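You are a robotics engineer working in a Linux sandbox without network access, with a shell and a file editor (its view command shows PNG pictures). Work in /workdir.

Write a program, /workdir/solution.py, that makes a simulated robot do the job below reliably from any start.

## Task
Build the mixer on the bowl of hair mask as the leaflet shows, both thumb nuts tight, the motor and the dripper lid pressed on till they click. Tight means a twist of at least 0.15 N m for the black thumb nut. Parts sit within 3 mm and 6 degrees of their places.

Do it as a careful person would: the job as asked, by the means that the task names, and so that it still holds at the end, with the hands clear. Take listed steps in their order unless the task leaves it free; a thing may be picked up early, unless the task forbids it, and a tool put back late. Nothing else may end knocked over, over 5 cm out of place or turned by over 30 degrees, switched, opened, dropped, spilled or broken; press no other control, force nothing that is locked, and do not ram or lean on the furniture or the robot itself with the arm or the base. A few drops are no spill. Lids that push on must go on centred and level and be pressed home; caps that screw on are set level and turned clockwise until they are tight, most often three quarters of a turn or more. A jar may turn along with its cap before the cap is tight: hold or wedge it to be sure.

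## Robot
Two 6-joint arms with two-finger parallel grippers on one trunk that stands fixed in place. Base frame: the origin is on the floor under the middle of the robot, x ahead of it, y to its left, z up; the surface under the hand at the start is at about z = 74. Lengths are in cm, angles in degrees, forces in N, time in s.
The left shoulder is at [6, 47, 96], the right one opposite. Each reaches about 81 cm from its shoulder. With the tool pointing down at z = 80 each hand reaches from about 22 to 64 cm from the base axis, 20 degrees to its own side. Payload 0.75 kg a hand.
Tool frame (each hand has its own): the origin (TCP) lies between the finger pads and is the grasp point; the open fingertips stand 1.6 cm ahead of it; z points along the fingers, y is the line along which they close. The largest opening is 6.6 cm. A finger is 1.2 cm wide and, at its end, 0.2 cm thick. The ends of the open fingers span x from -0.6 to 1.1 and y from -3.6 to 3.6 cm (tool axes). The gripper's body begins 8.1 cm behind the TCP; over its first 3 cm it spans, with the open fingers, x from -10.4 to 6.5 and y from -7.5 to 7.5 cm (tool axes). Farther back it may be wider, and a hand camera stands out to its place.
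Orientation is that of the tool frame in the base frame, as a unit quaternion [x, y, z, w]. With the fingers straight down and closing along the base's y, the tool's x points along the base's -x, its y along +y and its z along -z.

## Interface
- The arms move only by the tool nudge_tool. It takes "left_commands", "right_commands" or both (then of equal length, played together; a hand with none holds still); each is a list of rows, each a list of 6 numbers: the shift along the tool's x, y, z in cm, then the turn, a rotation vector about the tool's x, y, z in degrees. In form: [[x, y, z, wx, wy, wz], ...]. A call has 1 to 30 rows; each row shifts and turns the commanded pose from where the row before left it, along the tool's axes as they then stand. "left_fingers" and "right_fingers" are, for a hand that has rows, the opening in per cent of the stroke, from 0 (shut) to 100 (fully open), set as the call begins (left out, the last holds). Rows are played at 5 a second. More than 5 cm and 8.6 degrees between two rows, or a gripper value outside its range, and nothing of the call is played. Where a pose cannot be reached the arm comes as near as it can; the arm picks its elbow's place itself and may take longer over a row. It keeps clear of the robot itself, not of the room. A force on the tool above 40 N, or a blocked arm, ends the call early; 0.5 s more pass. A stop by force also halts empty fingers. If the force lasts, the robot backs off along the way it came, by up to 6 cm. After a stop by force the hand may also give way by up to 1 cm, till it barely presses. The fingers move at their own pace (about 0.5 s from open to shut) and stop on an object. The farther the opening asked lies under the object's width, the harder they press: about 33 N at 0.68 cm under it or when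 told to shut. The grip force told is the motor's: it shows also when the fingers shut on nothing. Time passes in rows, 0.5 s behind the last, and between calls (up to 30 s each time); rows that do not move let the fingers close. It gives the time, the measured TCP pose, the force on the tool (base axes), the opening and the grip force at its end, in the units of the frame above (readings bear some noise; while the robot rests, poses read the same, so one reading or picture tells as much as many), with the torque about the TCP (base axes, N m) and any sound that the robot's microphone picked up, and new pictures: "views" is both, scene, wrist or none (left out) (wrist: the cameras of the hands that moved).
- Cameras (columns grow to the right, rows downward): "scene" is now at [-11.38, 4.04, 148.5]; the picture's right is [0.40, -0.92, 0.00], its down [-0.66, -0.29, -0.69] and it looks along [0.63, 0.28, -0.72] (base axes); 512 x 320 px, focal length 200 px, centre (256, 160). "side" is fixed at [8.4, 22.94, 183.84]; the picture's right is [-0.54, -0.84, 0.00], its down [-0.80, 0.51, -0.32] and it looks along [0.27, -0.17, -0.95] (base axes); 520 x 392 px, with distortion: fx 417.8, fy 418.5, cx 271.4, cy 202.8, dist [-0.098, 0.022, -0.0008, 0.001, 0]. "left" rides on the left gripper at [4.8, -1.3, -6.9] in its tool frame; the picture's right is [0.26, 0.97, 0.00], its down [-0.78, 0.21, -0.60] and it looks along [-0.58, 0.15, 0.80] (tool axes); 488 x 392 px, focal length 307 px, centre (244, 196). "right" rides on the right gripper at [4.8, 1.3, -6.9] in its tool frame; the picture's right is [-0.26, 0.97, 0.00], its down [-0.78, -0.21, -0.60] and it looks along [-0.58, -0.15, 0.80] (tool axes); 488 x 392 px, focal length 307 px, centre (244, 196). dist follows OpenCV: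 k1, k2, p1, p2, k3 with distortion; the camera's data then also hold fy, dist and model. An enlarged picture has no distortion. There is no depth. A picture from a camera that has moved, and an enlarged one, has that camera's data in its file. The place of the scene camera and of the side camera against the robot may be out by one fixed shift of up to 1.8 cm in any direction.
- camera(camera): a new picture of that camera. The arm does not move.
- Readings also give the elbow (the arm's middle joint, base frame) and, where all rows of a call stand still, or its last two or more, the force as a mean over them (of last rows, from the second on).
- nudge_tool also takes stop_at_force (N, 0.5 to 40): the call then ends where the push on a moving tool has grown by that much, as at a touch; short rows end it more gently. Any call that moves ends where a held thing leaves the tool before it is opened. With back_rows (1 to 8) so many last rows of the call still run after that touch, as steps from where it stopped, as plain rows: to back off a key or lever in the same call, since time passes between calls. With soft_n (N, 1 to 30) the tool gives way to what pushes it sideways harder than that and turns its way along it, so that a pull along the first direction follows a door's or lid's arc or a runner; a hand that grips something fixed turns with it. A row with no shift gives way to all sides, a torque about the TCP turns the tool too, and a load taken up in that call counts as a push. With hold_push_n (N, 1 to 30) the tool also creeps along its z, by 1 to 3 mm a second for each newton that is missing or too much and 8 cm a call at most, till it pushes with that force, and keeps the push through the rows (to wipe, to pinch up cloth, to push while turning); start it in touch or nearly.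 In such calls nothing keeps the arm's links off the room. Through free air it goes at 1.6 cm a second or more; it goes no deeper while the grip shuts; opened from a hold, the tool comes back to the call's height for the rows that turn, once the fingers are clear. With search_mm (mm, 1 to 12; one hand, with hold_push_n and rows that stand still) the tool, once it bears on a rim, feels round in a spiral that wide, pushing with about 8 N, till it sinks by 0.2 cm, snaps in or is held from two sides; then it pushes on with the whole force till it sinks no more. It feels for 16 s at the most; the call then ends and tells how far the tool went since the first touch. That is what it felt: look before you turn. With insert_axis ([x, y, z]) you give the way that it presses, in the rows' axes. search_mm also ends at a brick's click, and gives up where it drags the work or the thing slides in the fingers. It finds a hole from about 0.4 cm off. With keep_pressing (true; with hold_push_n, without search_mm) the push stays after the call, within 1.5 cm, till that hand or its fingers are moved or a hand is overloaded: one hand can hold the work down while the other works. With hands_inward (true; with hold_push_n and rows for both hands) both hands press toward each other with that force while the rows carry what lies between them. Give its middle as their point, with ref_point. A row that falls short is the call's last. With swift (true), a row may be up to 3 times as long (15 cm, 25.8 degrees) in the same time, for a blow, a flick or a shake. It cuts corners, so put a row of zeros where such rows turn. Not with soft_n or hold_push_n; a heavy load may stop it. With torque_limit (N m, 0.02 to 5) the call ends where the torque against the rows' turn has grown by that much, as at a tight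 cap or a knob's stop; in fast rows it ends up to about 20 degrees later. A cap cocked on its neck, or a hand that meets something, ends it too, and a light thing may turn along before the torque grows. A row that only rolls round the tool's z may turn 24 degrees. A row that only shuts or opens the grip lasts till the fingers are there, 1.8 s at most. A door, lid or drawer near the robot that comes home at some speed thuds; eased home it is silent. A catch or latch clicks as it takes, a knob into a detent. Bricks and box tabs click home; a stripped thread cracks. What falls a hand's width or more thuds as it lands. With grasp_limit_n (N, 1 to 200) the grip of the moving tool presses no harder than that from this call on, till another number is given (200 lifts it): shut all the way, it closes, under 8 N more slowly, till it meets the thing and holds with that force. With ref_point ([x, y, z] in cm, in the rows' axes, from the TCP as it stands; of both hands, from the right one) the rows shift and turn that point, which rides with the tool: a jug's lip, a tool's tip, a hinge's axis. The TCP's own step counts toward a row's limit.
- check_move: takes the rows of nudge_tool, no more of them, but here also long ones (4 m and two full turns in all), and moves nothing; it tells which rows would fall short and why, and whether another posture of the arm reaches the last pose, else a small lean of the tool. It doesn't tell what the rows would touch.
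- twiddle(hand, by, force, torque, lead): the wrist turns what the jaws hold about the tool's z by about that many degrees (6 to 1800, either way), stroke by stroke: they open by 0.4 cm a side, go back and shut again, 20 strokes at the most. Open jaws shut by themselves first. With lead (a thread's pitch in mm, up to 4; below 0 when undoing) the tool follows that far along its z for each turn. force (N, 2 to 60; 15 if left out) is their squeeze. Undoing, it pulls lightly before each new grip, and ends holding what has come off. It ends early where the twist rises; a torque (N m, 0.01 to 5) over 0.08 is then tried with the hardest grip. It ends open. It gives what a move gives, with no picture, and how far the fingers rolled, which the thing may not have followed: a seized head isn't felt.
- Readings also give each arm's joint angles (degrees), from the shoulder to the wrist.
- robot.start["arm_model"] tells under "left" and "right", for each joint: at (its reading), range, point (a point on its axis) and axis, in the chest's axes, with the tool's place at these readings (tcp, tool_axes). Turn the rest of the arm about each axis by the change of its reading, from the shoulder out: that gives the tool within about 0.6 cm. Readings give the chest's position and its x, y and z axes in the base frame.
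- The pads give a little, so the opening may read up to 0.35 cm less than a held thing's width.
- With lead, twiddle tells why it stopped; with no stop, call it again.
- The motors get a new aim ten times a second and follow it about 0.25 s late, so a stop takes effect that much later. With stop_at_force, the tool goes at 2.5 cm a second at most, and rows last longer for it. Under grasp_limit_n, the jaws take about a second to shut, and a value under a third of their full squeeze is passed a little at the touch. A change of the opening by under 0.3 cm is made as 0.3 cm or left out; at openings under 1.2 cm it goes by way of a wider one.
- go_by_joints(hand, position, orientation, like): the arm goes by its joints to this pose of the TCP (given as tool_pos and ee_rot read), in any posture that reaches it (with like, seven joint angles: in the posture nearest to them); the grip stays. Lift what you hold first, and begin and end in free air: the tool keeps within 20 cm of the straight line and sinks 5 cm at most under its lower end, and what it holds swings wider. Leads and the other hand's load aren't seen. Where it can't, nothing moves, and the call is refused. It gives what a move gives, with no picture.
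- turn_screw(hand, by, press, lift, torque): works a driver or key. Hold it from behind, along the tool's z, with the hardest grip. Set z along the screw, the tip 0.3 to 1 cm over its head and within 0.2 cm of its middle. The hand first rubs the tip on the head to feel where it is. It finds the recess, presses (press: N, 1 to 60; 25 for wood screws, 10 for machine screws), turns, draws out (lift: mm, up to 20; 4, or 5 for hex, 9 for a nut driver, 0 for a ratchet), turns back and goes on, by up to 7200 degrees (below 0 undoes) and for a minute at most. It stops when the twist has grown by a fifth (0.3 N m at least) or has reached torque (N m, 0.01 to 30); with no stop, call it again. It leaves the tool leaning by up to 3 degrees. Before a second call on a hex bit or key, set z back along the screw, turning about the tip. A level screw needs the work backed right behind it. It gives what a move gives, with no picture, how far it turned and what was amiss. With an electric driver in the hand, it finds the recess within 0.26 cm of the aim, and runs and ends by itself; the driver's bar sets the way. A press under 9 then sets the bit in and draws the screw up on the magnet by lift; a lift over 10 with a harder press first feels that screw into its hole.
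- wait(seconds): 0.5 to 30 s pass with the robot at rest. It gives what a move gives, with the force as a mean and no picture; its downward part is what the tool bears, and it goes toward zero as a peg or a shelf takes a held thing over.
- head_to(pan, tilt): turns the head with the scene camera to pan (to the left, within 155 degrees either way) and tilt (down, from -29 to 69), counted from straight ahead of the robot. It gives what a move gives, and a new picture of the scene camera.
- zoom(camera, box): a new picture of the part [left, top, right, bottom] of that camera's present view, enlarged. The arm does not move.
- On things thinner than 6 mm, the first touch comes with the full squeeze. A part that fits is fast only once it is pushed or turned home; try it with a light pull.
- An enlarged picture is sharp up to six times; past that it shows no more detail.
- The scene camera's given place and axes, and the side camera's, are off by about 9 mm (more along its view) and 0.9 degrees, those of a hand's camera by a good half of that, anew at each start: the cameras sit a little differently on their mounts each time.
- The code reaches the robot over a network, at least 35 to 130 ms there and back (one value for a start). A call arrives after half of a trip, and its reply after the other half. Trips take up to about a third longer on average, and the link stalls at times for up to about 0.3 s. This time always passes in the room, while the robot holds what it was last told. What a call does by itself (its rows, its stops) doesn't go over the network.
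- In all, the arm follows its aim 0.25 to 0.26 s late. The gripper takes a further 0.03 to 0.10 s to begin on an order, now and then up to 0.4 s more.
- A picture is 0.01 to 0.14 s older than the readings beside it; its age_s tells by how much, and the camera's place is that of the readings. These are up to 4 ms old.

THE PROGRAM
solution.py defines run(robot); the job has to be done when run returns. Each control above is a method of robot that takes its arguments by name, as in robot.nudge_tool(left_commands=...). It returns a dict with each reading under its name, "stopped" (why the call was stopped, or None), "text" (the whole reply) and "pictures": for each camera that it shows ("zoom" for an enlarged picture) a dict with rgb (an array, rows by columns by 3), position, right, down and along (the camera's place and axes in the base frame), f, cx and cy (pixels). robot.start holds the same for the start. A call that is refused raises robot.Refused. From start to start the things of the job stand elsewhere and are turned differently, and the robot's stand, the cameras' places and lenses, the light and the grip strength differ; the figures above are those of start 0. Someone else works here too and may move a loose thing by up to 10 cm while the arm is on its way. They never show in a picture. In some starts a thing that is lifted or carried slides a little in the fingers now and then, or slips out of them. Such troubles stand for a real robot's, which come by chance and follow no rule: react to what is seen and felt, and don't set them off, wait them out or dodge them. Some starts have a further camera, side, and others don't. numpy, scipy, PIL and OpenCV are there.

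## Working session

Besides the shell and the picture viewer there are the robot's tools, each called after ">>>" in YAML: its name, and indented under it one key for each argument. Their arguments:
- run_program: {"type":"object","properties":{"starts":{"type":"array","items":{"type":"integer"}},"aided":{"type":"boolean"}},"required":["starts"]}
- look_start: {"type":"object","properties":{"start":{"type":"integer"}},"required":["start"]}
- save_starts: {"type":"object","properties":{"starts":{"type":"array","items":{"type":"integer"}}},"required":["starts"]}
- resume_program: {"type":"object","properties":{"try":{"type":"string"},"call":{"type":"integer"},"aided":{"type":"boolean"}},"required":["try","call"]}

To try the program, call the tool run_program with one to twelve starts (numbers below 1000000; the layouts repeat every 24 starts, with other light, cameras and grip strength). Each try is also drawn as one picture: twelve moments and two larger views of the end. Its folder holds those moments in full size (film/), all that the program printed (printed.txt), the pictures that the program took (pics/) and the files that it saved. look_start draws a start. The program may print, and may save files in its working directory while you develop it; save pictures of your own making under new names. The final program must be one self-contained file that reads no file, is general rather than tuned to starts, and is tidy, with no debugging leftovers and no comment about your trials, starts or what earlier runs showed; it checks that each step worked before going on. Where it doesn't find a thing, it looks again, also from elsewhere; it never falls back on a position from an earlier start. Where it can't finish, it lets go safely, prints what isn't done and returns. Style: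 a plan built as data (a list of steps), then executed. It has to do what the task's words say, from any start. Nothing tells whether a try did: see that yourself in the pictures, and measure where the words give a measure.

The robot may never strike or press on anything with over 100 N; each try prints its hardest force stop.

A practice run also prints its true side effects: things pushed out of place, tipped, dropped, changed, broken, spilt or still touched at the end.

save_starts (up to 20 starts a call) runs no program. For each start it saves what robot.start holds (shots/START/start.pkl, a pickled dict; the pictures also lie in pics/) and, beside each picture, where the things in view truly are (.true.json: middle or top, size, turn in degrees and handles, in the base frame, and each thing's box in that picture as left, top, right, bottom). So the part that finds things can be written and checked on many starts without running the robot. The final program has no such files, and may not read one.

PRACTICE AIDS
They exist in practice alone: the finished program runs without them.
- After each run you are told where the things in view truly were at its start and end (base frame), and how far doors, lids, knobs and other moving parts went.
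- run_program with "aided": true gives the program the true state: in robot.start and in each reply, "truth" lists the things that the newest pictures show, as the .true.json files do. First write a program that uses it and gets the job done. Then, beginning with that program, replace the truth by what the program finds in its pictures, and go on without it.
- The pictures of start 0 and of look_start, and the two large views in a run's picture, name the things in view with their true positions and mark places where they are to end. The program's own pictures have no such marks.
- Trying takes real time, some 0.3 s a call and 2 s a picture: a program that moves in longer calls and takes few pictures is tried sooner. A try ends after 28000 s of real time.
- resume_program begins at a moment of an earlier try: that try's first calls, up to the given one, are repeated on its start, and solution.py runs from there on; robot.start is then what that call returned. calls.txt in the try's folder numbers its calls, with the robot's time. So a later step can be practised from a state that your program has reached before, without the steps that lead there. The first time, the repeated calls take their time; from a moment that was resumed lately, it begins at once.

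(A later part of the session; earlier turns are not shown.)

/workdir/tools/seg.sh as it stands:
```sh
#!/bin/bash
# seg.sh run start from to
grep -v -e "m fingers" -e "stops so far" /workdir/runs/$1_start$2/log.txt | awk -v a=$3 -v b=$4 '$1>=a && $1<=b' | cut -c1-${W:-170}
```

```bash
cd /workdir && cat src/j_hands.py
```

```text
# ---------------------------------------------------------------- taking, passing and setting down

MEETING_POINTS = ((32, -6, 102), (36, -12, 100), (28, 0, 106), (36, -4, 110))


def unspun(thing, like):
    """The thing's frame, turned about its own axis to lie like another frame, unless its turn matters."""
    return thing.frame if thing.kind.keyed else thing.frame @ turn(2, yaw_of(inverse(thing.frame) @ like))


def stand_off(kind, hold):
    """How far back from a hold the fingertips are just clear of the part."""
    points = carry(hold, skin_of(kind))
    return TIP + 0.6 - points[(np.abs(points - PAD)[:, :2] < (1.2, STROKE / 2)).all(1), 2].min(initial=TIP)


def close_on(arm, thing, width):
    arm.fingers(0)
    if not width - 0.55 < arm.gap < width + 0.12:
        withdraw(arm, opening(width))
        thing.loosen(0.5, 8)
        raise Mishap(f"the fingers did not get the {thing.kind.name}")
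    take_on(arm, thing, width)


def take_on(arm, thing, width, centred=True):
    """Notes that a thing rides with the hand from now on. The pads centre a round stretch."""
    local = inverse(arm.frame) @ thing.frame
    handle = carry(local, (*thing.kind.handle, 0))
    between = handle + local[:3, 2] * ((PAD - handle) @ local[:3, 2])
    thing.attach(arm, shift(0, -between[1] * centred) @ local, np.zeros((6, 6)))
    arm.load, arm.width = thing, width
    thing.stir(0.12, 3.0)


def check_load(bench, arm):
    """Makes sure that the hand still has its part, and finds how it lies there."""
    thing = arm.load
    if arm.gap < 0.2:
        let_go(arm, STROKE)
        raise Lost(thing)
    if not any(bench.look(arm, part) for part in [thing, *bench.kin(thing)]):
        raise Mishap(f"the {thing.kind.name} can't be made out in the hand")


def let_go(arm, gap=None, parent=None):
    """Opens the fingers; the thing stays where it is."""
    thing, frame = arm.load, arm.load.frame
    arm.fingers(opening(arm.width) if gap is None else gap)
    arm.load = None
    thing.attach(parent, frame if parent is None else inverse(parent.frame) @ frame, doubt(0.15, 3.0))


def reach_for(bench, arm, thing, hold, width):
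    """Brings the open fingers round a thing."""
    planned = thing.frame

    def goal(back=0.0):
        return unspun(thing, planned) @ inverse(hold) @ shift(z=-back)

    clear = stand_off(thing.kind, hold)
    deep = clear > BACK and np.isfinite(strain(arm.solve(goal(clear + 0.5))))
    bench.park(arm.mate)
    bench.travel(arm, arm.solve(goal(clear + 0.5 if deep else BACK)), opening(width))
    if not bench.look(arm, thing):
        raise Lost(thing)
    postures = arm.solve(np.array([goal(1.8), goal()]))
    moved = length(difference(thing.frame, planned, thing.kind.shape.centre)[:3])
    if moved > 1.5 or np.isinf(strain(postures)).any() or bench.clearance(arm, postures, without=[thing]).min() < 0:
        raise Mishap(f"the {thing.kind.name} lies otherwise than it seemed")
    if deep:
        arm.settle(goal(clear), within=0.12)
    arm.glide(goal(1.8))
    arm.settle(goal(1.5), within=0.08)
    arm.glide(goal(), 0.3, free=False)


def withdraw(arm, gap):
    arm.fingers(gap)
    arm.glide(arm.frame @ shift(z=-BACK), 0.4, free=False)


def pick(bench, arm, thing, hold, width, lift):
    thing.failed_grips.append(thing.frame @ inverse(hold))
    reach_for(bench, arm, thing, hold, width)
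    close_on(arm, thing, width)
    thing.failed_grips.pop()
    arm.glide(shift(z=lift) @ arm.frame, 0.4, free=False)
    check_load(bench, arm)


def stage(bench, arm, frame):
    """Sets the held part down."""
    thing = arm.load
    bench.park(arm.mate)
    bench.travel(arm, arm.solve(shift(z=LIFT) @ frame @ inverse(thing.local)))
    check_load(bench, arm)
    tool = frame @ inverse(thing.local)
    arm.settle(shift(z=0.7) @ tool, within=0.1)
    arm.glide(shift(z=-0.15) @ tool, 0.2, free=False)
    let_go(arm)
    thing.attach(None, frame, doubt((0.3, 0.3, 0.05), (1.0, 1.0, 5.0)))
    arm.glide(arm.frame @ shift(z=-BACK), free=False)


def put_down(bench, arm):
    """Lays a part on a free place, if possible in a way in which it rests, and takes it as missing."""
    thing, kind = arm.load, arm.load.kind
    bench.look(arm, thing)
    rests = np.concatenate([frames[::1 + len(frames) // 12] for frames in resting_frames(kind)[not kind.stands:]])
    rests = rests[:, None] @ SPINS[:1 if kind.keyed else None]
    bottom = min(carry(frame, shape.hull)[:, 2].min() for shape, frame in (thing.body, arm.body))
    hanging = SPINS[:, None] @ shift(*-thing.centre[:2], 0.4 - bottom) @ thing.frame
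    frames = np.concatenate([rests.reshape(-1, 1, 4, 4), hanging])
    extra = np.r_[np.degrees(np.arccos(np.clip(rests[..., 2, 2], -1, 1))).ravel() / 60, np.full(len(hanging), 20)]
    radius = 0.7 * kind.shape.radius
    spots = free_spots(bench, thing, Kind("room", Shape(rod((0, 0, 0), UP, radius, None))), 6)
    holds, widths = thing.local @ inverse(frames), np.full(len(frames), arm.width)
    costs = [reach_costs(bench, arm, thing, holds, widths, spot, LIFT)[:, 0] + extra + rank / 2
             for rank, spot in enumerate(spots)]
    if not spots or np.isinf(np.min(costs)):
        raise Mishap(f"there is no place to lay the {kind.name} down")
    spot, way = cheapest(costs)
    tool = spots[spot] @ frames[way, 0] @ inverse(thing.local)
    bench.park(arm.mate)
    bench.travel(arm, arm.solve(shift(z=LIFT) @ tool))
    planned = carry(tool @ thing.local, kind.shape.hull)[:, 2].min()
    bench.look(arm, thing)
    arm.glide(shift(z=max(planned - carry(tool @ thing.local, kind.shape.hull)[:, 2].min(), 0)) @ tool, 0.2, free=False)
    let_go(arm)
    thing.missing = True
    arm.glide(arm.frame @ shift(z=-BACK), free=False)


def lift_nearer(bench, thing, arm, hold, width):
    """Takes a part with a rough grip, and lays it on a free place."""
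    thing.failed_grips.append(thing.frame @ inverse(hold))
    reach_for(bench, arm, thing, hold, width)
    arm.fingers(0)
    if arm.gap > 0.1:
        take_on(arm, thing, width, False)
        thing.stir(0.3, 8.0)
        arm.glide(shift(z=LIFT) @ arm.frame, 0.4, free=False)
        put_down(bench, arm)
    else:
        withdraw(arm, opening(width))
        thing.missing = True
    search(bench, thing)


def meeting(bench, giver, options):
    """Postures in which the two hands can meet, for the first of the taker's holds that allows it."""
    taker, thing = giver.mate, giver.load
    turns = np.array([turn(2, heading) @ turn(1, 180 - tilt) @ turn(2, roll) for tilt in (15, 40, 65, 90, 115)
                      for heading in giver.mirror * np.arange(30, 151, 30) for roll in range(0, 360, 30)])
    tools = np.concatenate([shift(*(point - carry(frame @ thing.local, thing.kind.shape.centre))) @ frame[None]
                            for point in MEETING_POINTS for frame in turns])
    for hold, width in options:
        others, far = tools @ thing.local @ inverse(hold), max(stand_off(thing.kind, hold) + 1.5, 5)
        mine = giver.solve(np.array([tools, tools @ shift(z=-5)]))
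        theirs = taker.solve(np.array([others, others @ shift(z=-far)]))
        facing = np.maximum(0.5 - taker.mirror * others[:, 1, 2], 0) + np.maximum(0.5 - giver.mirror * tools[:, 1, 2], 0)
        cost = strain(mine).max(0) + strain(theirs).max(0) + 3 * facing
        cost += (np.abs(mine[0] - mine[1]).max(1) / 25) ** 2 + (np.abs(theirs[0] - theirs[1]).max(1) / (5 * far)) ** 2
        for k in np.argsort(cost)[:30]:
            balls = np.vstack(spread_balls(np.array([tools[k], others[k] @ shift(z=-far)]), hand_balls(STROKE)))
            if cost[k] < 4 and room_for(balls, bench.bodies(), 3.0) > 2.5:
                return mine[0, k], hold, width, far
    raise Mishap(f"the hands find no way to pass the {thing.kind.name}")


def hand_over(bench, giver, options):
    taker, thing = giver.mate, giver.load
    joints, hold, width, far = meeting(bench, giver, options)
    bench.travel(giver, joints)
    planned = thing.frame

    def goal(back=0.0):
        return unspun(thing, planned) @ inverse(hold) @ shift(z=-back)

    bench.travel(taker, taker.solve(goal(far)), width + AJAR)
    check_load(bench, giver)
    for back, within in ((max(stand_off(thing.kind, hold), 2.5), 0.1), (1.2, 0.06)):
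        bench.measure(taker.camera, bench.snap(taker, [thing]), thing)
        taker.glide(goal(back))
        taker.settle(goal(back), within=within)
    taker.glide(goal(), 0.3, free=False)
    close_on(taker, thing, width)
    giver.load = None
    giver.fingers(giver.width + AJAR)
    giver.glide(giver.frame @ shift(z=-5), 0.3, free=False)
    check_load(bench, taker)
    bench.park(giver)
```

```bash
cd /workdir && cat src/h_table.py
```

```text
# ---------------------------------------------------------------- the bench: what stands where, and looking at it

PICTURE = np.array([488.0, 392.0])
WRIST_FOCUS = 306.6
PARKED = {"left": (-20, -15, 100, 0, 85), "right": (-5, -15, 100, 0, 85)}
SAFE_Z = 87.0   # above all loose parts, wherever they may have got to
STIRS = ((0.05, 1.0), (0.3, 4.0), (1.0, 12.0), (2.2, 28.0))
TABLE = (Shape(box((20, 130), (-120, 130), (60, TABLE_Z))), shift())


class Bench:
    def __init__(self, robot):
        self.robot, self.belief = robot, Belief()
        self.left, self.right = self.arms = [Arm(robot, self.belief, side) for side in ("left", "right")]
        self.left.mate, self.right.mate = self.right, self.left
        picture = robot.head_to(pan=12, tilt=50)["pictures"]["scene"]
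        self.head = Node(self.belief, None, camera_frame(picture), doubt((1.3, 1.3, 1.5), 0.9))
        self.things = [Thing(self.belief, kind) for kind in STOCK]
        self.boards, self.bowl = self.all(*BOARDS), self.all(BOWL)[0]
        self.fitted, self.done, self.clutter, self.dragged = {"bowl": self.bowl}, set(), [], False

    def all(self, *kinds):
        return [thing for thing in self.things if thing.kind in kinds]

    def bodies(self, *without):
        """Everything that a hand must keep clear of, but for what the hands carry."""
        return [t.body for t in self.things if t not in without and t.root.parent not in self.arms] + [TABLE] + self.clutter

    def kin(self, thing):
        return [t for t in self.things if t is not thing and t.root is thing.root]

    def screens(self, thing):
        return [arm.body for arm in self.arms] + [t.screen for t in self.things if t is not thing and not t.missing]

    def over_board(self, points):
        """How far within a board's edge each point lies; negative beside the boards."""
        inside = [PLANK.hull.max(0)[:2] - np.abs(carry(inverse(board.frame), points)[:, :2]) for board in self.boards]
        return np.max(np.min(inside, -1), 0)

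    # looking

    def overview(self):
        """One large picture of the bench, pieced together from enlarged ones of the scene camera."""
        wide = View(self.robot.camera(camera="scene")["pictures"]["scene"], self.head.frame)
        self.clutter = clutter_in(wide)
        corners = np.clip(wide.project(list(product((23, 78), (-44, 74), (TABLE_Z, 84)))), 0, wide.size)
        tile = np.array([16, 10]) * round(wide.f / 36)
        counts = np.minimum(np.ceil(np.ptp(corners, axis=0) / tile).astype(int), wide.size // tile)
        first = np.clip((corners.min(0) + corners.max(0) - counts * tile) / 2, 0, wide.size - counts * tile).astype(int)

        def enlarged(corner):
            picture = self.robot.zoom(camera="scene", box=np.r_[corner, corner + tile].tolist())["pictures"]["zoom"]
            rgb, (x, y) = np.asarray(picture["rgb"]), corner
            wanted, given = (cv2.GaussianBlur(part.astype(np.float32) + 4, (0, 0), 5) for part in (
                wide.rgb[y:y + tile[1], x:x + tile[0]], cv2.resize(rgb, tile.tolist(), interpolation=cv2.INTER_AREA)))
            return dict(picture, rgb=np.clip(rgb * cv2.resize(wanted / given, rgb.shape[1::-1]), 0, 255).astype(np.uint8))

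        tiles = [[enlarged(first + tile * (i, j)) for i in range(counts[0])] for j in range(counts[1])]
        return View(dict(tiles[0][0], rgb=np.vstack([np.hstack([t["rgb"] for t in row]) for row in tiles])), self.head.frame)

    def snap(self, arm, things=(), most=5.0):
        """A picture from the hand's camera, enlarged so far that the things still fit in."""
        middle, half = PICTURE / 2, PICTURE / 2
        if things:
            pixels = []
            for thing in things:
                local = carry(inverse(arm.camera.frame) @ thing.frame, thing.kind.shape.hull)
                most = min(most, max(thing.kind.finest * local[:, 2].mean() / WRIST_FOCUS, 1))
                unsure = self.unsureness(arm.camera, thing, thing.centre)[1]
                margin = 6 + 2.5 * np.sqrt(np.trace(unsure[:3, :3]) / 2) * WRIST_FOCUS / max(local[:, 2].min(), 4)
                flat = local[:, :2] / np.maximum(local[:, 2:], 1) * WRIST_FOCUS + PICTURE / 2
                pixels += [flat.min(0) - margin, flat.max(0) + margin]
            low, high = np.clip([np.min(pixels, 0), np.max(pixels, 0)], 0, PICTURE)
            half = PICTURE / 2 * np.clip(((high - low) / PICTURE).max(), 1 / most, 1)
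            middle = np.clip((low + high) / 2, half, PICTURE - half)
        picture = self.robot.zoom(camera=arm.side, box=np.r_[middle - half, middle + half].tolist())["pictures"]["zoom"]
        arm.note_picture(picture)
        return View(picture, arm.camera.frame)

    def unsureness(self, camera, node, pivot, across=np.inf):
        """How a node moves against a camera with the belief's figures, and the covariance of that.

        The fewer pixels the node spans, the less its size in the picture tells about its distance."""
        slopes = node.motion(pivot) - camera.motion(pivot)
        ray = pivot - camera.frame[:3, 3]
        jitter = doubt((0.015, 0.015, (0.004 + 1.2 / across) * length(ray)), 0.15, rotation_of(turn_between(UP, ray)))
        return slopes, slopes @ self.belief.cov @ slopes.T + jitter

    def match(self, view, kind, frame, unsure):
        """The best fit of a part's edges within its uncertainty."""
        shape, firm = kind.shape, np.linalg.inv(unsure)
        axis, scale = frame[:3, 2], view.scale(carry(frame, shape.centre))
        sideways = np.sqrt(np.linalg.eigvalsh(view.frame[:3, :2].T @ unsure[:3, :3] @ view.frame[:3, :2])[-1])
        spin = np.sqrt(axis @ unsure[3:, 3:] @ axis)
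        lean = np.sqrt(max(np.trace(unsure[3:, 3:]) - spin ** 2, 0) / 2)
        pace = min(kind.period / 3, 40 / shape.half[0]) if kind.period else 360
        count = int(min(2.5 * spin, kind.period / 2) / pace + 0.4)
        starts = [frame @ turn(2, k * pace) for k in range(-count, count + 1)]
        if lean > 8:
            leans = np.vstack([np.zeros((1, 2))] + [ring(15 * k, 6 * k) for k in range(1, int(lean / 7.5) + 1)])
            starts = [nudged(start, np.r_[0, 0, 0, frame[:3, :2] @ way], carry(frame, shape.centre))
                      for start in starts for way in leans]
        ray = carry(frame, shape.centre) - view.eye
        deep, swell = np.sqrt(unit(ray) @ unsure[:3, :3] @ unit(ray)), 6 * length(ray) / (shape.radius * scale)
        count = int(min(2.5 * deep / swell, 3))
        starts = [shift(*unit(ray) * k * max(swell, 0.8 * deep)) @ start for start in starts for k in range(-count, count + 1)]
        if 2.5 * sideways * scale > 8 or len(starts) > 5:
            stride = 2 if sideways * scale < 30 else 4
            starts = [found for _, found in sorted((view.slide(shape, start, 3 * sideways * scale, stride) for start in starts),
                                                   key=lambda slid: -slid[0])[:3]] + [frame]
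        warp = np.radians(min(lean, 6)) + 0.01 * np.sqrt(np.trace(unsure[:3, :3]))
        loose = scale * (min(sideways, 0.1) + warp * shape.radius)
        reaches = (20, 14, 8, 5, 3, 2) if loose > 10 else (12, 8, 4, 2) if loose > 4 else (7, 4, 2)
        fits = [fit_edges(view, shape, start, firm, reaches, frame) for start in starts]
        if loose > 4:
            fits.append(fit_edges(view, shape, frame, firm, (6, 4, 2)))
        expected = view.outline(shape, frame)[3].sum()
        for fit in fits:
            fit.score *= min(fit.seen / (0.7 * expected + 1), 1)
        away = [difference(fit.frame, frame, shape.centre) for fit in fits]
        return max(zip(fits, away), key=lambda pair: pair[0].score - 0.004 * pair[1] @ firm @ pair[1])[0]

    def measure(self, camera, view, thing, least=0.33):
        """Finds a thing in a picture and takes that into the belief.

        Gives the score of the match, 0 if the thing isn't there, and None where too little of it can be seen."""
        view.frame, view.screens = camera.frame, self.screens(thing)
        scale = view.scale(thing.centre)
        slopes, unsure = self.unsureness(camera, thing, thing.centre, 2 * thing.kind.shape.radius * scale)
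        enough = 12 + min(0.6 * scale * np.sqrt(np.trace(unsure[:3, :3])), 30)
        if thing.missing or view.outline(*thing.body)[3].sum() < enough:
            return None
        fit = self.match(view, thing.kind, thing.frame, unsure)
        step = difference(fit.frame, thing.frame, thing.kind.shape.centre)
        surprise = step @ np.linalg.solve(unsure, step)
        if fit.score - 0.003 * max(surprise - 12, 0) < least or surprise > 60 or fit.seen < 0.9 * enough:
            return 0 if fit.seen > 60 else None
        self.belief.absorb(slopes, unsure, step, fit.spread)
        return fit.score - 0.002 * surprise

    def measure_fingers(self, arm, view):
        """The fingers in a picture tell how the camera sits on the hand."""
        shape, view.frame, view.screens = fingertips(round(arm.gap, 2)), arm.camera.frame, []
        slopes, unsure = self.unsureness(arm.camera, arm, carry(arm.frame, shape.centre))
        fit = self.match(view, Kind("fingers", shape), arm.frame, unsure)
        if fit.score > 0.52:
            self.belief.absorb(slopes, unsure, difference(fit.frame, arm.frame, shape.centre), fit.spread)

    def find(self, camera, view, thing):
        """Measures a thing that may have moved, a little or else a good deal. The farther, the better it has to match."""
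        thing.stir(*STIRS[0])
        outcomes = [(0, self.belief.state())]
        for level, stir in enumerate(STIRS):
            with self.belief.trial():
                if level:
                    thing.stir(*stir)
                score = self.measure(camera, view, thing, 0.21 + 0.055 * level)
                if score and thing.out_of_pads:
                    score = 0
                if score is None and len(outcomes) == 1:
                    return None
                if score:
                    outcomes.append((score - 0.055 * level, self.belief.state()))
            if score and score > 0.42:
                break
        score, state = max(outcomes, key=lambda outcome: outcome[0])
        self.belief.go_back(state)
        return score

    def look(self, arm, thing, kin=(), most=5.0):
        """Takes a picture of a thing and gives what find gives. Its kin are measured too, and may vouch for it."""
        view = self.snap(arm, [thing], most)
        found = self.find(arm.camera, view, thing)
        vouched = [self.measure(arm.camera, view, other) for other in kin]
        return found or (None if any(vouched) else found)

    # moving about

    def swept(self, arm, postures, gap):
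        """For each posture, balls that fill the arm, its hand and its load."""
        balls = hand_balls(round(max(arm.gap, gap or 0), 1))
        if arm.load:
            balls = np.vstack([balls, spread_balls(arm.load.local, filling_of(arm.load.kind))])
        return np.concatenate([spread_balls(arm.tool_at(postures), balls), arm.limb_balls(postures)], -2)

    def clearance(self, arm, postures, gap=None, limit=3.0, without=()):
        """For each posture, how far the arm, its hand and its load stay from everything."""
        balls = self.swept(arm, postures, gap)
        others = [arm.mate.body] + ([arm.mate.load.body] if arm.mate.load else [])
        limbs = arm.mate.limb_balls(arm.mate.joints)
        large = balls[..., balls.reshape(-1, balls.shape[-2], 4)[0, :, 3] > 2, None, :]
        apart = (np.linalg.norm(large[..., :3] - limbs[:, :3], axis=-1) - large[..., 3] - limbs[:, 3]).min((-1, -2))
        return np.minimum(room_for(balls, self.bodies(*without) + others, limit), apart)

    def route(self, arm, goal, gap=None):
        """Postures to pass on the way to a goal posture, and by how much that way falls short of a safe distance."""
        options = []
        for first, last in sorted(product((0, 6, 12, 20, 28), repeat=2), key=sum):
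            corners = np.array([arm.joints, arm.raised(arm.joints, first), arm.raised(goal, last), goal])
            if np.isfinite(strain(corners[1:3][[first > 0, last > 0]])).all():
                counts = [int(np.abs(b - a) @ (0.5, 0.5, 0.4, 0.15, 0.2, 0.08)) + 1 for a, b in zip(corners, corners[1:])]
                way = np.vstack([np.linspace(a, b, n, endpoint=False) for a, b, n in zip(corners, corners[1:], counts)] + [goal])
                room, tips = self.clearance(arm, way, gap), arm.tool_at(way)[:, :3, 3]
                ends = [room[k] + 0.25 * np.linalg.norm(tips - tips[k], axis=1) - 0.2 for k in (0, -1)]
                low = lowest(self.swept(arm, way, gap))
                floors = [low[k] + np.linalg.norm((tips - tips[k])[:, :2], axis=1) - 4 for k in (0, -1)]
                dip = min(0.1 * (np.minimum(np.minimum(*floors), SAFE_Z - 1) - low).max(), 0.5)
                options.append((max((np.minimum(np.minimum(*ends), 2.5) - room).max(), dip), corners[1:]))
                if options[-1][0] <= 0:
                    break
        short, corners = min(options, key=lambda option: option[0])
        return corners, short

    def travel(self, arm, goal, gap=None):
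        """Takes the arm to a posture by a free way, slowly where that is narrow."""
        arm.anchor()
        corners, short = self.route(arm, goal, gap)
        if short > 2.1:
            raise Mishap(f"no free way for the {arm.side} arm")
        arm.parent.loosen(0.35 * abs(overhang(goal) - overhang(arm.joints)), 0)
        if arm.follow(corners, 1.2 if short < 0.8 else 0.5, 2, gap=gap):
            raise Mishap(f"the {arm.side} arm was stopped on its way")

    def park(self, arm):
        goal = np.r_[PARKED[arm.side], np.clip(arm.joints[5], -90, 90)]
        if np.abs(arm.joints - goal)[:3].max() > 5:
            self.travel(arm, goal)

    def vantages(self, arm, point, distance, elevation=90):
        """Postures from which the hand's camera sees a point from about an elevation, the easiest first."""
        tools = np.array([turn(2, heading) @ turn(1, 180 + tilt) @ turn(2, roll - heading) for tilt in (0, 15, 30, 45, 60)
                          for heading in range(0, 360, 45 if tilt else 360) for roll in range(0, 360, 30)])
        sight = carry(arm.lens, distance * unit(np.array([0, -0.25, 1])))
        tools[:, :3, 3] = point - tools[:, :3, :3] @ sight
        back = unit((tools @ arm.lens)[:, :3, 3] - point)
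        low = np.maximum(SAFE_Z - lowest(spread_balls(tools, hand_balls(STROKE))), 0)
        tools[:, :3, 3] += back * (low / np.maximum(back[:, 2], 0.3))[:, None]
        postures = arm.solve(tools)
        cost = strain(postures) + low / 20 + np.abs(postures - arm.joints)[:, 3:].max(1) / 400
        cost += (360 / elevation * (np.sin(np.radians(elevation)) - back[:, 2])) ** 2 / 4
        order = np.argsort(cost)[:min(np.isfinite(cost).sum(), 120)]
        return postures[order][self.clearance(arm, postures[order], STROKE, 4.0) > 3.5]

    def tour(self, arm, point, distance, count, elevation=90):
        """Takes the hand's camera to see a point, each time from another side."""
        options = self.vantages(arm, point, distance, elevation)
        sights = unit((arm.tool_at(options) @ arm.lens)[:, :3, 3] - point)
        cost = np.linspace(0, 90 / elevation, len(options))
        for _ in range(min(count, len(options))):
            best = cost.argmin()
            self.travel(arm, options[best], STROKE)
            yield
            cost += 3 * np.maximum(1 - np.linalg.norm(sights - sights[best], axis=1) / 0.6, 0)
            cost += np.abs(options - options[best]).max(1) / 150

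    def inspect(self, arm, thing, views=1, least=0.0):
        """Measures a thing and its kin from above, and from other sides if need be."""
        seen = 0
        for _ in self.tour(arm, thing.centre, 15 + thing.kind.shape.radius, views + 2):
            seen += (self.look(arm, thing, self.kin(thing), 4.0 if seen else 2.0) or 0) > least
            if seen == views:
                break
        if not seen:
            raise Lost(thing)
```

```bash
cd /workdir && cat src/e_belief.py src/h_takestock.py
```

```text
# ---------------------------------------------------------------- what is known, and how well


def doubt(position, angle, axes=np.eye(3)):
    """Covariance of a frame that is good to so many cm and degrees along the given axes."""
    both = np.kron(np.eye(2), axes)
    return both @ np.diag(np.r_[np.broadcast_to(position, 3), np.broadcast_to(angle, 3)] ** 2.0) @ both.T


class Belief:
    """One Kalman filter over the arms' errors, the cameras' mounts and the places of all things."""

    SIZE = 6 * (len(STOCK) + 7)

    def __init__(self):
        self.nodes, self.cov = [], np.zeros((self.SIZE, self.SIZE))

    def enrol(self, node):
        self.nodes.append(node)
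        return slice(6 * len(self.nodes) - 6, 6 * len(self.nodes))

    def reset(self, node, spread):
        self.cov[node.slot] = self.cov[:, node.slot] = 0
        self.cov[node.slot, node.slot] = spread

    def state(self):
        return self.cov.copy(), [dict(vars(node)) for node in self.nodes]

    def go_back(self, state):
        """Returns to a state. The robot must have rested since."""
        self.cov = state[0]
        for node, figures in zip(self.nodes, state[1]):
            vars(node).update(figures)

    @contextmanager
    def trial(self):
        """Whatever is taken in within this block is forgotten afterwards."""
        before = self.state()
        yield
        self.go_back(before)

    def absorb(self, slopes, before, step, after):
        """Takes in that slopes @ state, known to within before, turned out to be step to within after."""
        gain = self.cov @ slopes.T @ np.linalg.inv(before)
        for node, change in zip(self.nodes, (gain @ step).reshape(-1, 6)):
            node.correct(change)
        self.cov -= gain @ (before - after) @ gain.T
        self.cov = (self.cov + self.cov.T) / 2


class Node:
    """An uncertain frame that rides on its parent, or stands in the room."""

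    def __init__(self, belief, parent, local, spread):
        self.belief, self.slot = belief, belief.enrol(self)
        self.attach(parent, local, spread)

    def attach(self, parent, local, spread):
        self.parent, self.local = parent, local
        self.belief.reset(self, spread)

    @property
    def frame(self):
        return self.local if self.parent is None else self.parent.frame @ self.local

    def loosen(self, position, angle):
        """Allows for an unseen movement; the figures are along the room's axes."""
        self.belief.cov[self.slot, self.slot] += doubt(position, angle, self.frame[:3, :3].T)

    def correct(self, change):
        self.local = self.local @ make_frame(rotation_of(change[3:]), change[:3])

    def own_motion(self, pivot):
        frame = self.frame
        axes = frame[:3, :3]
        return np.block([[axes, np.radians(cross(axes.T, pivot - frame[:3, 3])).T], [np.zeros((3, 3)), axes]])

    def motion(self, pivot):
        """How the body point at pivot shifts and turns with each figure of the belief."""
        slopes = np.zeros((6, Belief.SIZE)) if self.parent is None else self.parent.motion(pivot)
        slopes[:, self.slot] = self.own_motion(pivot)
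        return slopes


class Thing(Node):
    """A part, a board or the leaflet. While it is missing, it stays an obstacle where it was last seen."""

    def __init__(self, belief, kind):
        super().__init__(belief, None, shift(), doubt(1.0, 1.0))
        self.kind, self.missing, self.false_places, self.leads, self.failed_grips = kind, True, [], [], []
        self.seat, self.clicked, self.tries = None, False, 0

    def put(self, frame, camera, position, angle):
        """Sets it where a camera saw it on a known level, so that it shares that camera's error."""
        self.attach(None, frame, np.zeros((6, 6)))
        ray, slopes, cov = self.centre - camera.frame[:3, 3], camera.motion(self.centre), self.belief.cov
        slopes[:3] -= np.outer(ray / ray[2], slopes[2])
        slopes[3:5] = 0
        slopes = np.linalg.solve(self.own_motion(self.centre), slopes)
        shared = slopes @ cov
        cov[self.slot], cov[:, self.slot], cov[self.slot, self.slot] = shared, shared.T, shared @ slopes.T
        self.loosen(position, angle)
        self.missing = False

    def stir(self, position, angle):
        """Allows for the ways in which it may have moved: between the pads, or along with its carrier.

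        Parts that are small or have a twin tell too little to show that the whole mixer has moved far."""
        if isinstance(self.parent, Arm):
            back = inverse(self.local)
            lever = np.block([[np.eye(3), np.radians(cross(np.eye(3), -carry(back, PAD))).T], [np.zeros((3, 3)), np.eye(3)]])
            spread = doubt(position * np.array([1, 0.4, 1]), angle * np.array([0.6, 1, 0.6]), back[:3, :3])
            self.belief.cov[self.slot, self.slot] += lever @ spread @ lever.T
        elif self.parent is None:
            self.loosen(position * np.array([1, 1, 0.15]), angle * np.array([0.05, 0.05, 1]))
        else:
            play = 1.0 if self.kind is LID else 0.3
            lean = 0.6 * angle if self.kind is DRIPPER and angle > 4 else 0.1 * min(angle, 4.0)
            self.loosen(min(position, 0.3) * np.array([play, play, 0.2]), (lean, lean, 0.5 * min(angle, 4.0)))
            if STOCK.count(self.kind) > 1 or self.kind is DRIPPER:
                position, angle = min(position, 0.3), min(angle, 4.0)
            self.parent.stir(*(position, angle) if self.parent.parent or position > 0.5 else (0.1 * position, 0.03 * angle))

    @property
    def out_of_pads(self):
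        """Whether it counts as held, though the fingers would not touch it."""
        if not isinstance(self.parent, Arm):
            return False
        pads = PAD + np.outer((0.5, -0.5), (0, self.parent.gap, 0))
        return self.kind.shape.distance(carry(inverse(self.local), pads)).max() > 0.9

    @property
    def root(self):
        return self.parent.root if isinstance(self.parent, Thing) else self

    @property
    def body(self):
        return self.kind.shape, self.frame

    @property
    def screen(self):
        """The body as it hides others; a board must not hide the foot of what stands on it."""
        return self.kind.shape, shift(z=-0.6 * (self.kind in BOARDS)) @ self.frame

    @property
    def centre(self):
        return carry(self.frame, self.kind.shape.centre)


# ---------------------------------------------------------------- finding the things

LIKELY = {HOLDER_BOARD: 0.15, PEG_BOARD: 0.15, LEAFLET: 0.15, BOWL: 0.2, ORANGE: 0.25, BLUE: 0.25, PIN: 0.25, BEATER: 0.27}
RIVALS = ((HOLDER_BOARD,), (PEG_BOARD,), (LEAFLET,), (BOWL, LID, COVER, MOTOR, DRIPPER),
          (ORANGE, BLUE, CAP, NUT, BUSH, PIN), (BEATER,))
LEAFLET_PLACES = list(product((72, 88), (0, 16, 32)))
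GAPS = (6.6, 5.0, 3.6, 6.6, 4.3, 5.8, 6.6, 3.0)


def ground(bench, thing, frame, camera):
    """Takes a sighting into the belief: the thing rests on a board or on the table, and flat if it is clear of all edges."""
    kind, eye = thing.kind, camera.frame[:3, 3]

    def lowered(frame, level):
        ray = carry(frame, kind.shape.centre) - eye
        return shift(*ray * (level - carry(frame, kind.shape.hull)[:, 2].min()) / ray[2]) @ frame

    raised = lowered(frame, BOARD_Z)
    inside = bench.over_board(carry(raised, np.vstack([kind.shape.centre, kind.shape.hull])))
    on_board = kind not in STEADY and inside[0] > 0 and (inside.min() > 0 or abs(wrap(tilt_of(frame), 90)) < 8)
    level = BOARD_Z if on_board else TABLE_Z
    if kind in STEADY or (inside.min() > 0.7 or inside.max() < -0.9) and abs(wrap(tilt_of(frame), 180)) < 12:
        frame = nudged(frame, np.r_[0, 0, 0, turn_between(frame[:3, 2], UP * frame[2, 2])], carry(frame, kind.shape.centre))
        height, lean = (0.04, 0.25) if kind.keyed else (0.25, 3.0)
    else:
        height, lean = 0.4, 3.0 if kind.keyed else 9.0
    spin = 50 if kind is BOWL else 4 if kind.keyed else 30 if tilt_of(frame) < 12 else 9
    thing.put(lowered(frame, level), camera, (0.4, 0.4, height), (lean, lean, spin))


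def homes_of(bench, thing):
    """Where a thing was last seen, if ever, and the board that its like lie on."""
    return np.array([thing.centre] * int(thing.centre[2] > 50) + [bench.boards[thing.kind in (BEATER, BUSH, LID)].centre])


def seen_twice(bench, camera, thing):
    """Whether a thing lies where its twin does, or on the same line of sight."""
    eye = camera.frame[:3, 3]
    return any(not is_free(thing.kind, thing.frame, [twin.body])
               or length(cross(unit(thing.centre - eye), twin.centre - eye)) < 0.3 * thing.kind.shape.radius
               for twin in bench.all(thing.kind) if twin is not thing and not twin.missing)


def look_for(bench, camera, things, found):
    """Shares sightings out among missing things, the likeliest first. The rest are kept as leads."""
    def worth(thing, seen):
        centre = carry(seen.frame, thing.kind.shape.centre)
        astray = np.linalg.norm((centre - homes_of(bench, thing))[:, :2], axis=1).min() * (thing.kind not in STEADY)
        doubted = sum(length(centre[:2] - place) < 3 for place in thing.false_places)
        unlikely = (0.25 if camera is bench.head else 0.04) * np.clip((astray - 22) / 20, 0, 1) + 0.0001 * astray
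        return seen.score - unlikely - 0.08 * doubted

    offers = [(worth(thing, seen), thing, seen) for thing in things for seen in found if seen.kind is thing.kind]
    for score, thing, seen in sorted(offers, key=lambda offer: -offer[0]):
        if thing.missing and is_free(thing.kind, seen.frame, bench.screens(thing)):
            if score > LIKELY.get(thing.kind, 0.3):
                state = bench.belief.state()
                ground(bench, thing, seen.frame, camera)
                if seen_twice(bench, camera, thing):
                    bench.belief.go_back(state)
            elif score > (0.17 if camera is bench.head else 0.22):
                thing.leads.append((score, carry(seen.frame, thing.kind.shape.centre)))


def review(bench, camera, view):
    """Checks the loose parts that a picture should show, and then looks for all that is missing."""
    view.frame = camera.frame
    for thing in bench.things:
        if thing.parent is None and not thing.missing and thing.kind not in STEADY:
            view.screens = []
            whole = view.outline(*thing.body)[3].sum()
            view.screens = bench.screens(thing)
            in_picture = view.holds(view.project(carry(thing.frame, thing.kind.shape.hull))).all()
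            if in_picture and view.outline(*thing.body)[3].sum() > 0.75 * whole:
                thing.missing = True
                found = sightings(view, thing.kind, [thing.centre], 2.0, [thing.frame], 3)
                look_for(bench, camera, [thing], found)
                thing.missing &= all(seen.score < 0.16 for seen in found)
    spacing = 16 if camera is bench.head else 6
    places = [(x, y) for x in range(23 + spacing // 2, 73, spacing) for y in range(-46 + spacing // 2, 82, spacing)]
    for kinds in RIVALS:
        view.screens, missing, found = bench.screens(None), [thing for thing in bench.all(*kinds) if thing.missing], []
        for kind in dict.fromkeys(thing.kind for thing in missing):
            holder = [bench.boards[0].frame @ PIN_IN_HOLDER] * (kind is PIN)
            held = [seen for seen in sightings(view, PIN, [], 0, holder) if seen.score > 0.35]
            found += held or sightings(view, kind, LEAFLET_PLACES if kind is LEAFLET else places, 0.6 * spacing)
        look_for(bench, camera, missing, found)


def search(bench, thing):
    """Looks for a missing thing with the hands' cameras: where it seems to be, else ever farther from its home."""
    home, followed = homes_of(bench, thing)[0], []
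    grid = map(np.array, product((32, 46, 60), range(-34, 72, 15), (BOARD_Z,)))
    points = [home] + sorted(grid, key=lambda point: length(home - point))
    while thing.missing and points:
        for score, lead in sorted(thing.leads, key=lambda lead: -lead[0]):
            if score > 0.17 + 0.02 * len(followed) and all(length(lead - other) > 3 for other in followed):
                followed.append(lead)
                points.insert(0, lead)
                break
        point = points.pop(0)
        arm = bench.left if point[1] > 5 else bench.right
        if not arm.load:
            bench.park(arm.mate)
            for _ in bench.tour(arm, point, 21, 1):
                review(bench, arm.camera, bench.snap(arm))
    thing.leads = []
    if thing.missing:
        raise Mishap(f"the {thing.kind.name} is not to be found")


def overlook(bench):
    for arm in bench.arms:
        bench.park(arm)
    return bench.overview()


def follow_bowl(bench, view):
    """Finds the bowl with what is built on it in a picture of the whole bench. Tells whether it has been moved."""
    mark = bench.fitted.get("cover") or bench.fitted.get("lid")
    if mark is None:
        return False
    before, best, outcome = mark.frame, 0.0, None
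    for far, angle, least in ((4, 25, 0.3), (6, 75, 0.36)):
        with bench.belief.trial():
            bench.bowl.loosen((far, far, 0.02), (0.05, 0.05, angle))
            score = bench.measure(bench.head, view, mark, least) or 0
            if score > best + 0.05:
                moved = length(difference(mark.frame, before) * (1, 1, 0, 0, 0, 0.15)) > 1.5
                best, outcome = score, bench.belief.state() if moved else None
        if best > 0.5:
            break
    if outcome:
        bench.belief.go_back(outcome)
        bench.bowl.loosen((0.4, 0.4, 0.01), (0.01, 0.01, 2))
    return bool(outcome)


def calibrate(bench, arm, targets):
    """Looks at large things from postures far apart, and so learns the errors of the arm and its camera."""
    looks, before = [], bench.belief.cov.copy()
    for gap, thing in zip(GAPS, [thing for thing in targets if not thing.missing] * len(GAPS)):
        options = bench.vantages(arm, thing.centre, 15 + 1.2 * thing.kind.shape.radius)
        if len(options):
            apart = [np.linalg.norm((options - joints) * (1, 1, 1, 1, 1, 0.5), axis=1) for joints, *_ in looks]
            bench.travel(arm, options[np.min(apart, 0).argmax() if looks else 0], gap)
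            view = bench.snap(arm)
            looks.append((arm.joints, arm.gap, view))

    def take_in(first, least):
        """Goes through the looks from one of them on. Gives how well they agree with each other."""
        agreement = 0.0
        for arm.joints, arm.gap, view in looks[first:] + looks[:first]:
            bench.measure_fingers(arm, view)
            view.frame, view.screens = arm.camera.frame, [arm.body]
            shown = {thing: view.outline(*thing.body)[3].sum() for thing in bench.all(BOWL, LID, COVER, MOTOR, *BOARDS)}
            for thing in sorted(shown, key=shown.get, reverse=True):
                if shown[thing] > least:
                    agreement += max((bench.measure(arm.camera, view, thing) or 0) - 0.3, 0) * shown[thing]
        return agreement

    def tried(first):
        with bench.belief.trial():
            return take_in(first, 130)

    first = max(range(len(looks)), key=tried, default=0)
    take_in(first, 130)
    bench.belief.cov = before
    take_in(first, 60)
    arm.note(arm.reply)
    bench.park(arm)


def survey(bench, step):
    review(bench, bench.head, overlook(bench))
    for thing in bench.all(*STEADY):
        if thing.missing:
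            search(bench, thing)
    calibrate(bench, bench.right, bench.all(COVER, MOTOR))
    calibrate(bench, bench.left, bench.all(BOWL, LID))
    for thing in bench.things:
        if thing.missing:
            search(bench, thing)


def find_pins(bench, step):
    """The bowl's turn shows only in its two small pins: looks for them all round, from above."""
    bowl, arm = bench.bowl, bench.left
    for _ in bench.tour(arm, bowl.centre, 23, 3):
        bowl.loosen(0, (0, 0, 60))
        view = bench.snap(arm, [bowl], 2.0)
        if bench.find(arm.camera, view, bowl):
            view.frame = arm.camera.frame
            if fit_edges(view, Shape(*PINS), bowl.frame, np.linalg.inv(doubt(0.05, 0.3)), (3, 2)).score > 0.2:
                return
    raise Lost(bowl)


def afloat(bench, thing):
    """How far a loose part seems to hang over what it should rest on, or to be sunk in it."""
    corners = carry(thing.frame, thing.kind.shape.hull)
    inside, bottom = bench.over_board(corners), corners[:, 2].min()
    return abs(bottom - np.clip(bottom, BOARD_Z if inside.min() > 0.3 else TABLE_Z, BOARD_Z if inside.max() > -0.3 else TABLE_Z))


def identify(bench, arm, thing):
    """Looks closely at a loose part from two sides, to be sure of how it lies."""
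    looks, guesses = [], []
    for _ in bench.tour(arm, thing.centre, 15 + thing.kind.shape.radius, 2):
        if not looks:
            review(bench, arm.camera, bench.snap(arm))
        if thing.missing:
            raise Lost(thing)
        view = bench.snap(arm, [thing], 2.5)
        view.screens = bench.screens(thing)
        looks.append((arm.joints, view))
        for seen in sightings(view, thing.kind, [thing.centre], 1.2, [thing.frame], 2):
            novel = all(length(other[:3, 2] - seen.frame[:3, 2]) > 0.15 for _, other in guesses)
            if len(guesses) < 3 + 2 * len(looks) and novel:
                guesses.append((arm.joints, seen.frame))

    def adopt(guess):
        """Takes a guess into the belief. Gives the length of the edges that bear it out."""
        arm.joints, frame = guess
        ground(bench, thing, frame, arm.camera)
        evidence = 0.0
        for arm.joints, view in looks:
            score = bench.measure(arm.camera, view, thing, 0.27)
            evidence += max((score or 0) - 0.22, 0) * np.sqrt(view.outline(*thing.body)[3].sum())
        return evidence * np.exp(-2.5 * afloat(bench, thing) ** 2)

    def tried(guess):
        with bench.belief.trial():
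            return adopt(guess) * (1.1 if tilt_of(thing.frame) < 35 else 1)

    if not guesses or adopt(max(guesses, key=tried)) < 0.8:
        raise Lost(thing)
```

```bash
cd /workdir && tools/seg.sh 055 108 429 476 | grep -v "m FAIL" | cut -c1-200 | head -90
```

```text
 429   m l blue gear score 0.48 seen 307 step [-0.06 -0.    0.04  0.19  0.12  1.6 ] chi 0 true [0.16 0.32 0.1 ] tilt 0.2/0
 429 SEAT blue gear [0.02 0.03 0.19]
 429 CHECKPOINT blue gear call 429 real 1637 cpu 204 robot 763.7
 429 STEP cover
 429  travel left [33. 25. 68.  1. 87. -1.] short -0.2
 431   m l lid score 0.63 seen 274 step [-0.04 -0.03 -0.06  0.07 -0.17 -0.02] chi 2 true [0.05 0.31 0.1 ] tilt 0.1/0
 431   m l orange gear score 0.58 seen 460 step [-0.   -0.01  0.03  0.02  0.02  0.01] chi 1 true [0.08 0.27 0.08] tilt 0.1/0
 431   m l orange gear score 0.62 seen 452 step [-0.   -0.01 -0.01  0.01 -0.01  0.02] chi 0 true [0.04 0.31 0.1 ] tilt 0.3/0
 431   m l blue gear score 0.44 seen 300 step [ 0.1  -0.02 -0.27 -0.05  0.11  0.  ] chi 2 true [0.12 0.27 0.06] tilt 0.2/0
 431   m l beater score 0.61 seen 36 step [-0.05 -0.02  0.14  0.17  0.04 -0.08] chi 5 true [0.2  0.29 0.11] tilt 0.2/1
 431   m l beater score 0.70 seen 32 step [-0.05  0.05  0.25 -0.11  0.07 -0.06] chi 3 true [0.25 0.25 0.01] tilt 0.3/1
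 431  travel left [-20. -15. 100.   0.  85.  -1.] short -0.5
 432  travel right [ 43.  43.  56.  -4.  68. -75.] short -0.3
 435  travel right [  64.   43.   68.  -54.   58. -120.] short -0.0
 437   m r cover score 0.68 seen 353 step [-0.   -0.04  0.06  0.    0.    0.  ] chi 0 true [0.35 0.24 0.12] tilt 7.4/7
 437   m r cover score 0.67 seen 342 step [-0.07  0.02 -0.11  0.17 -0.01 -0.14] chi 14 true [0.31 0.28 0.04] tilt 7.4/7
 437   m r cover score 0.68 seen 353 step [-0.   -0.04  0.06  0.    0.    0.  ] chi 0 true [0.35 0.24 0.12] tilt 7.4/7
 437   m r cover score 0.67 seen 342 step [-0.07  0.02 -0.11  0.17 -0.01 -0.14] chi 14 true [0.31 0.28 0.04] tilt 7.4/7
 437 IDENT cover [51.91 -1.52 77.04] tilt 7 true [0.31 0.28 0.04] 7
 437 PICK left cover pitch 30 w 5.17 at [51.91 -1.52 77.04]
 437  travel right [ -5. -15. 100.   0.  85. -90.] short -0.2
 438  travel left [ 42.  50.  63.  15.  33. -18.] short -0.2
 440   m l cover score 0.58 seen 213 step [ 0.   -0.   -0.11 -0.19 -0.09 -0.3 ] chi 2 true [ 0.31  0.3  -0.05] tilt 7.4/7
 444   settle [ 0.06  0.03  0.02 -0.24  0.16  0.  ]
 446   moved cordless motor [37.5, -20.8, 77.0] 126.0 -> [37.5, -20.8, 77.0] -166.0
 446   fingers left 0 -> 5.12 33.3
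 447   moved cordless motor [37.5, -20.8, 77.0] -166.0 -> [37.5, -20.8, 77.0] -160.0
 448   m l cover score 0.42 seen 165 step [-0.04  0.07  0.04  0.28  0.1  -0.29] chi 0 true [ 0.28  0.31 -0.11] tilt 7.0/7
 448   m l cover score 0.42 seen 165 step [-0.04  0.07  0.04  0.28  0.1  -0.3 ] chi 0 true [ 0.27  0.32 -0.1 ] tilt 7.0/7
 448   m l cover score 0.42 seen 165 step [-0.04  0.07  0.04  0.28  0.1  -0.3 ] chi 0 true [ 0.27  0.32 -0.1 ] tilt 7.0/7
 448   m l cover score 0.42 seen 165 step [-0.04  0.07  0.04  0.28  0.1  -0.3 ] chi 0 true [ 0.27  0.32 -0.1 ] tilt 7.0/7
 448  travel left [ 34.  17.  95. -22.  45.  42.] short -0.2
 449    ! nudge_tool stopped in row 11 (left hand): the held thing left the tool; the commanded pose is now the measured one []
 449 MISHAP cover: the left arm was stopped on its way
 450   fingers left 0 -> 0.0 18.3
 451   fingers left 6.2 -> 6.17 0.0
 452  travel left [-20. -15. 100.   0.  85.  38.] short -0.5
 466   m h lid score 0.56 seen 345 step [ 0.5  -0.21 -0.43 -0.19  0.25 -0.31] chi 1 true [0.25 0.   0.11] tilt 0.0/0
 466 FOLLOW BOWL False [49.77 19.61 78.45] 0
 466   spot motor [ 38.01 -20.63  77.06] tilt 89 true [0.51 0.17 0.06] 90 [0.7  0.7  0.39]
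 466   spot dripper [ 69.61 -14.99  75.83] tilt 66 true [0.21 0.31 0.13] 68 [0.52 0.52 0.4 ]
 466   spot dripper lid [ 51.36 -23.24  75.55] tilt 0 true [0.46 0.26 0.05] 0 [0.66 0.66 0.5 ]
 466   spot thumb nut [63.48 -7.37 75.8 ] tilt 0 true [0.28 0.23 0.  ] 0 [0.58 0.57 0.37]
 466   spot thumb nut [ 69.96 -28.63  75.  ] tilt 180 true [0.36 0.37 0.  ] 180 [0.5  0.49 0.49]
 466   spot cover [66.59 34.21 77.05] tilt 6 true [0.89 0.21 0.65] 173 [0.4  0.22 0.18]
 466 STEP cover
 466  travel left [36. 27. 64.  1. 89. 32.] short -0.5
 468   m l lid score 0.65 seen 286 step [-0.05 -0.02 -0.01  0.06 -0.08 -0.18] chi 1 true [0.1  0.3  0.11] tilt 0.1/0
 468   m l orange gear score 0.57 seen 461 step [ 0.08 -0.07  0.06  0.08  0.02 -0.33] chi 28 true [0.09 0.31 0.06] tilt 0.1/0
 468   m l orange gear score 0.61 seen 452 step [-0.06  0.09  0.02  0.07  0.04 -1.07] chi 39 true [0.1  0.26 0.15] tilt 0.4/0
 468   m l blue gear score 0.43 seen 307 step [ 0.01  0.12 -0.16 -0.29 -0.01  0.78] chi 20 true [0.07 0.29 0.14] tilt 0.1/0
 468   m l beater score 0.69 seen 30 step [-0.05  0.05  0.11 -0.23 -0.11 -0.1 ] chi 11 true [0.22 0.27 0.04] tilt 0.3/1
 468  travel left [10. 38. 64. 10. 66. 33.] short -0.3
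 471  travel left [-10.  57.  38.  45.  93.  15.] short -0.1
 473 MISHAP cover: the cover is not where it was thought to be
 473  travel left [-20. -15. 100.   0.  85.  15.] short -0.4
```

```bash
cd /workdir && grep -e ASKEW -e "STEP lid" -e MISHAP -e "  ! " runs/055_start107/log.txt | cut -c1-220; for s in 98 99 100 105 106 109 110 115; do echo == $s; grep ASKEW runs/055_start$s/log.txt | cut -c1-140; done
```

```text
 138 STEP lid
 375 MISHAP cover: the cover is not where it was thought to be
 535    ! nudge_tool stopped in row 13 (left hand): the torque grew by the amount asked; the commanded pose is now the measured one []
 650    ! nudge_tool stopped in row 14 (left hand): the torque grew by the amount asked; the commanded pose is now the measured one []
 684 STEP lid square on the bowl
 689 ASKEW -7.8 bowl -94.3 lid 77.9 [('mixer bowl', 86.0), ('bowl lid', 78.0)]
 708 ASKEW -4.5 bowl -89.5 lid 86.0 [('mixer bowl', 86.0), ('bowl lid', 86.0)]
 723 ASKEW 13.9 bowl -103.2 lid 90.6 [('mixer bowl', 86.0), ('bowl lid', 91.0)]
 738 ASKEW -0.7 bowl -102.3 lid 77.0 [('mixer bowl', 86.0), ('bowl lid', 77.0)]
 776    ! nudge_tool stopped in row 3 (right hand): the force on the tool passed its limit at 40 N (the readings are from after the stop); the commanded pose is now the measured one []
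 794    ! nudge_tool  ['heard: snap']
 910    ! nudge_tool  ['heard: snap']
 959 STEP lid still square
 964 ASKEW -1.3 bowl -102.4 lid 76.3 [('mixer bowl', 87.0), ('bowl lid', 77.0)]
 966 MISHAP The mixer is built.
== 98
 725 ASKEW -9.2 bowl 76.9 lid -112.3 [('mixer bowl', -102.0), ('bowl lid', -113.0)]
 749 ASKEW 0.1 bowl 75.9 lid -104.0 [('mixer bowl', -102.0), ('bowl lid', -105.0)]
 933 ASKEW -5.1 bowl 79.0 lid -106.0 [('mixer bowl', -102.0), ('bowl lid', -106.0)]
 961 ASKEW -0.6 bowl 79.4 lid -101.2 [('mixer bowl', -101.0), ('bowl lid', -101.0)]
== 99
 814 ASKEW -12.4 bowl -31.4 lid 136.3 [('mixer bowl', 147.0), ('bowl lid', 136.0)]
 832 ASKEW -0.5 bowl -30.7 lid 148.7 [('mixer bowl', 147.0), ('bowl lid', 149.0)]
1032 ASKEW -1.4 bowl -31.4 lid 147.2 [('mixer bowl', 147.0), ('bowl lid', 147.0)]
== 100
 765 ASKEW -9.6 bowl 80.6 lid 70.9 [('mixer bowl', 82.0), ('bowl lid', 70.0)]
 781 ASKEW -1.8 bowl 81.8 lid 80.0 [('mixer bowl', 82.0), ('bowl lid', 80.0)]
1032 ASKEW -2.3 bowl 82.0 lid 79.7 [('mixer bowl', 82.0), ('bowl lid', 80.0)]
== 105
 710 ASKEW -11.8 bowl 4.5 lid 172.7 [('mixer bowl', -177.0), ('bowl lid', 173.0)]
 727 ASKEW -0.9 bowl 5.6 lid -175.3 [('mixer bowl', -177.0), ('bowl lid', -176.0)]
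1007 ASKEW -0.3 bowl 5.3 lid -175.0 [('mixer bowl', -177.0), ('bowl lid', -176.0)]
== 106
 757 ASKEW -9.8 bowl -21.4 lid -31.3 [('mixer bowl', -20.0), ('bowl lid', -31.0)]
 772 ASKEW -3.9 bowl -17.2 lid -21.1 [('mixer bowl', -20.0), ('bowl lid', -21.0)]
 786 ASKEW 0.8 bowl -18.9 lid -18.1 [('mixer bowl', -20.0), ('bowl lid', -18.0)]
 981 ASKEW 0.1 bowl -18.9 lid -18.8 [('mixer bowl', -20.0), ('bowl lid', -18.0)]
== 109
 748 ASKEW -9.1 bowl -30.1 lid 140.8 [('mixer bowl', -30.0), ('bowl lid', 140.0)]
 763 ASKEW -2.3 bowl -28.2 lid 149.6 [('mixer bowl', -30.0), ('bowl lid', 149.0)]
1013 ASKEW -2.4 bowl -27.9 lid 149.7 [('mixer bowl', -30.0), ('bowl lid', 149.0)]
== 110
 721 ASKEW -8.6 bowl -0.0 lid 171.4 [('mixer bowl', -179.0), ('bowl lid', 171.0)]
 736 ASKEW -1.5 bowl 0.5 lid 179.0 [('mixer bowl', -179.0), ('bowl lid', 179.0)]
 980 ASKEW -1.1 bowl 1.0 lid 179.9 [('mixer bowl', -179.0), ('bowl lid', -180.0)]
== 115
 783 ASKEW -9.8 bowl -50.5 lid -60.3 [('mixer bowl', 130.0), ('bowl lid', -61.0)]
 797 ASKEW -2.8 bowl -49.1 lid -51.9 [('mixer bowl', 130.0), ('bowl lid', -51.0)]
 814 ASKEW 1.5 bowl -49.9 lid -48.4 [('mixer bowl', 130.0), ('bowl lid', -48.0)]
1012 ASKEW -1.6 bowl -49.0 lid -50.6 [('mixer bowl', 130.0), ('bowl lid', -51.0)]
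```

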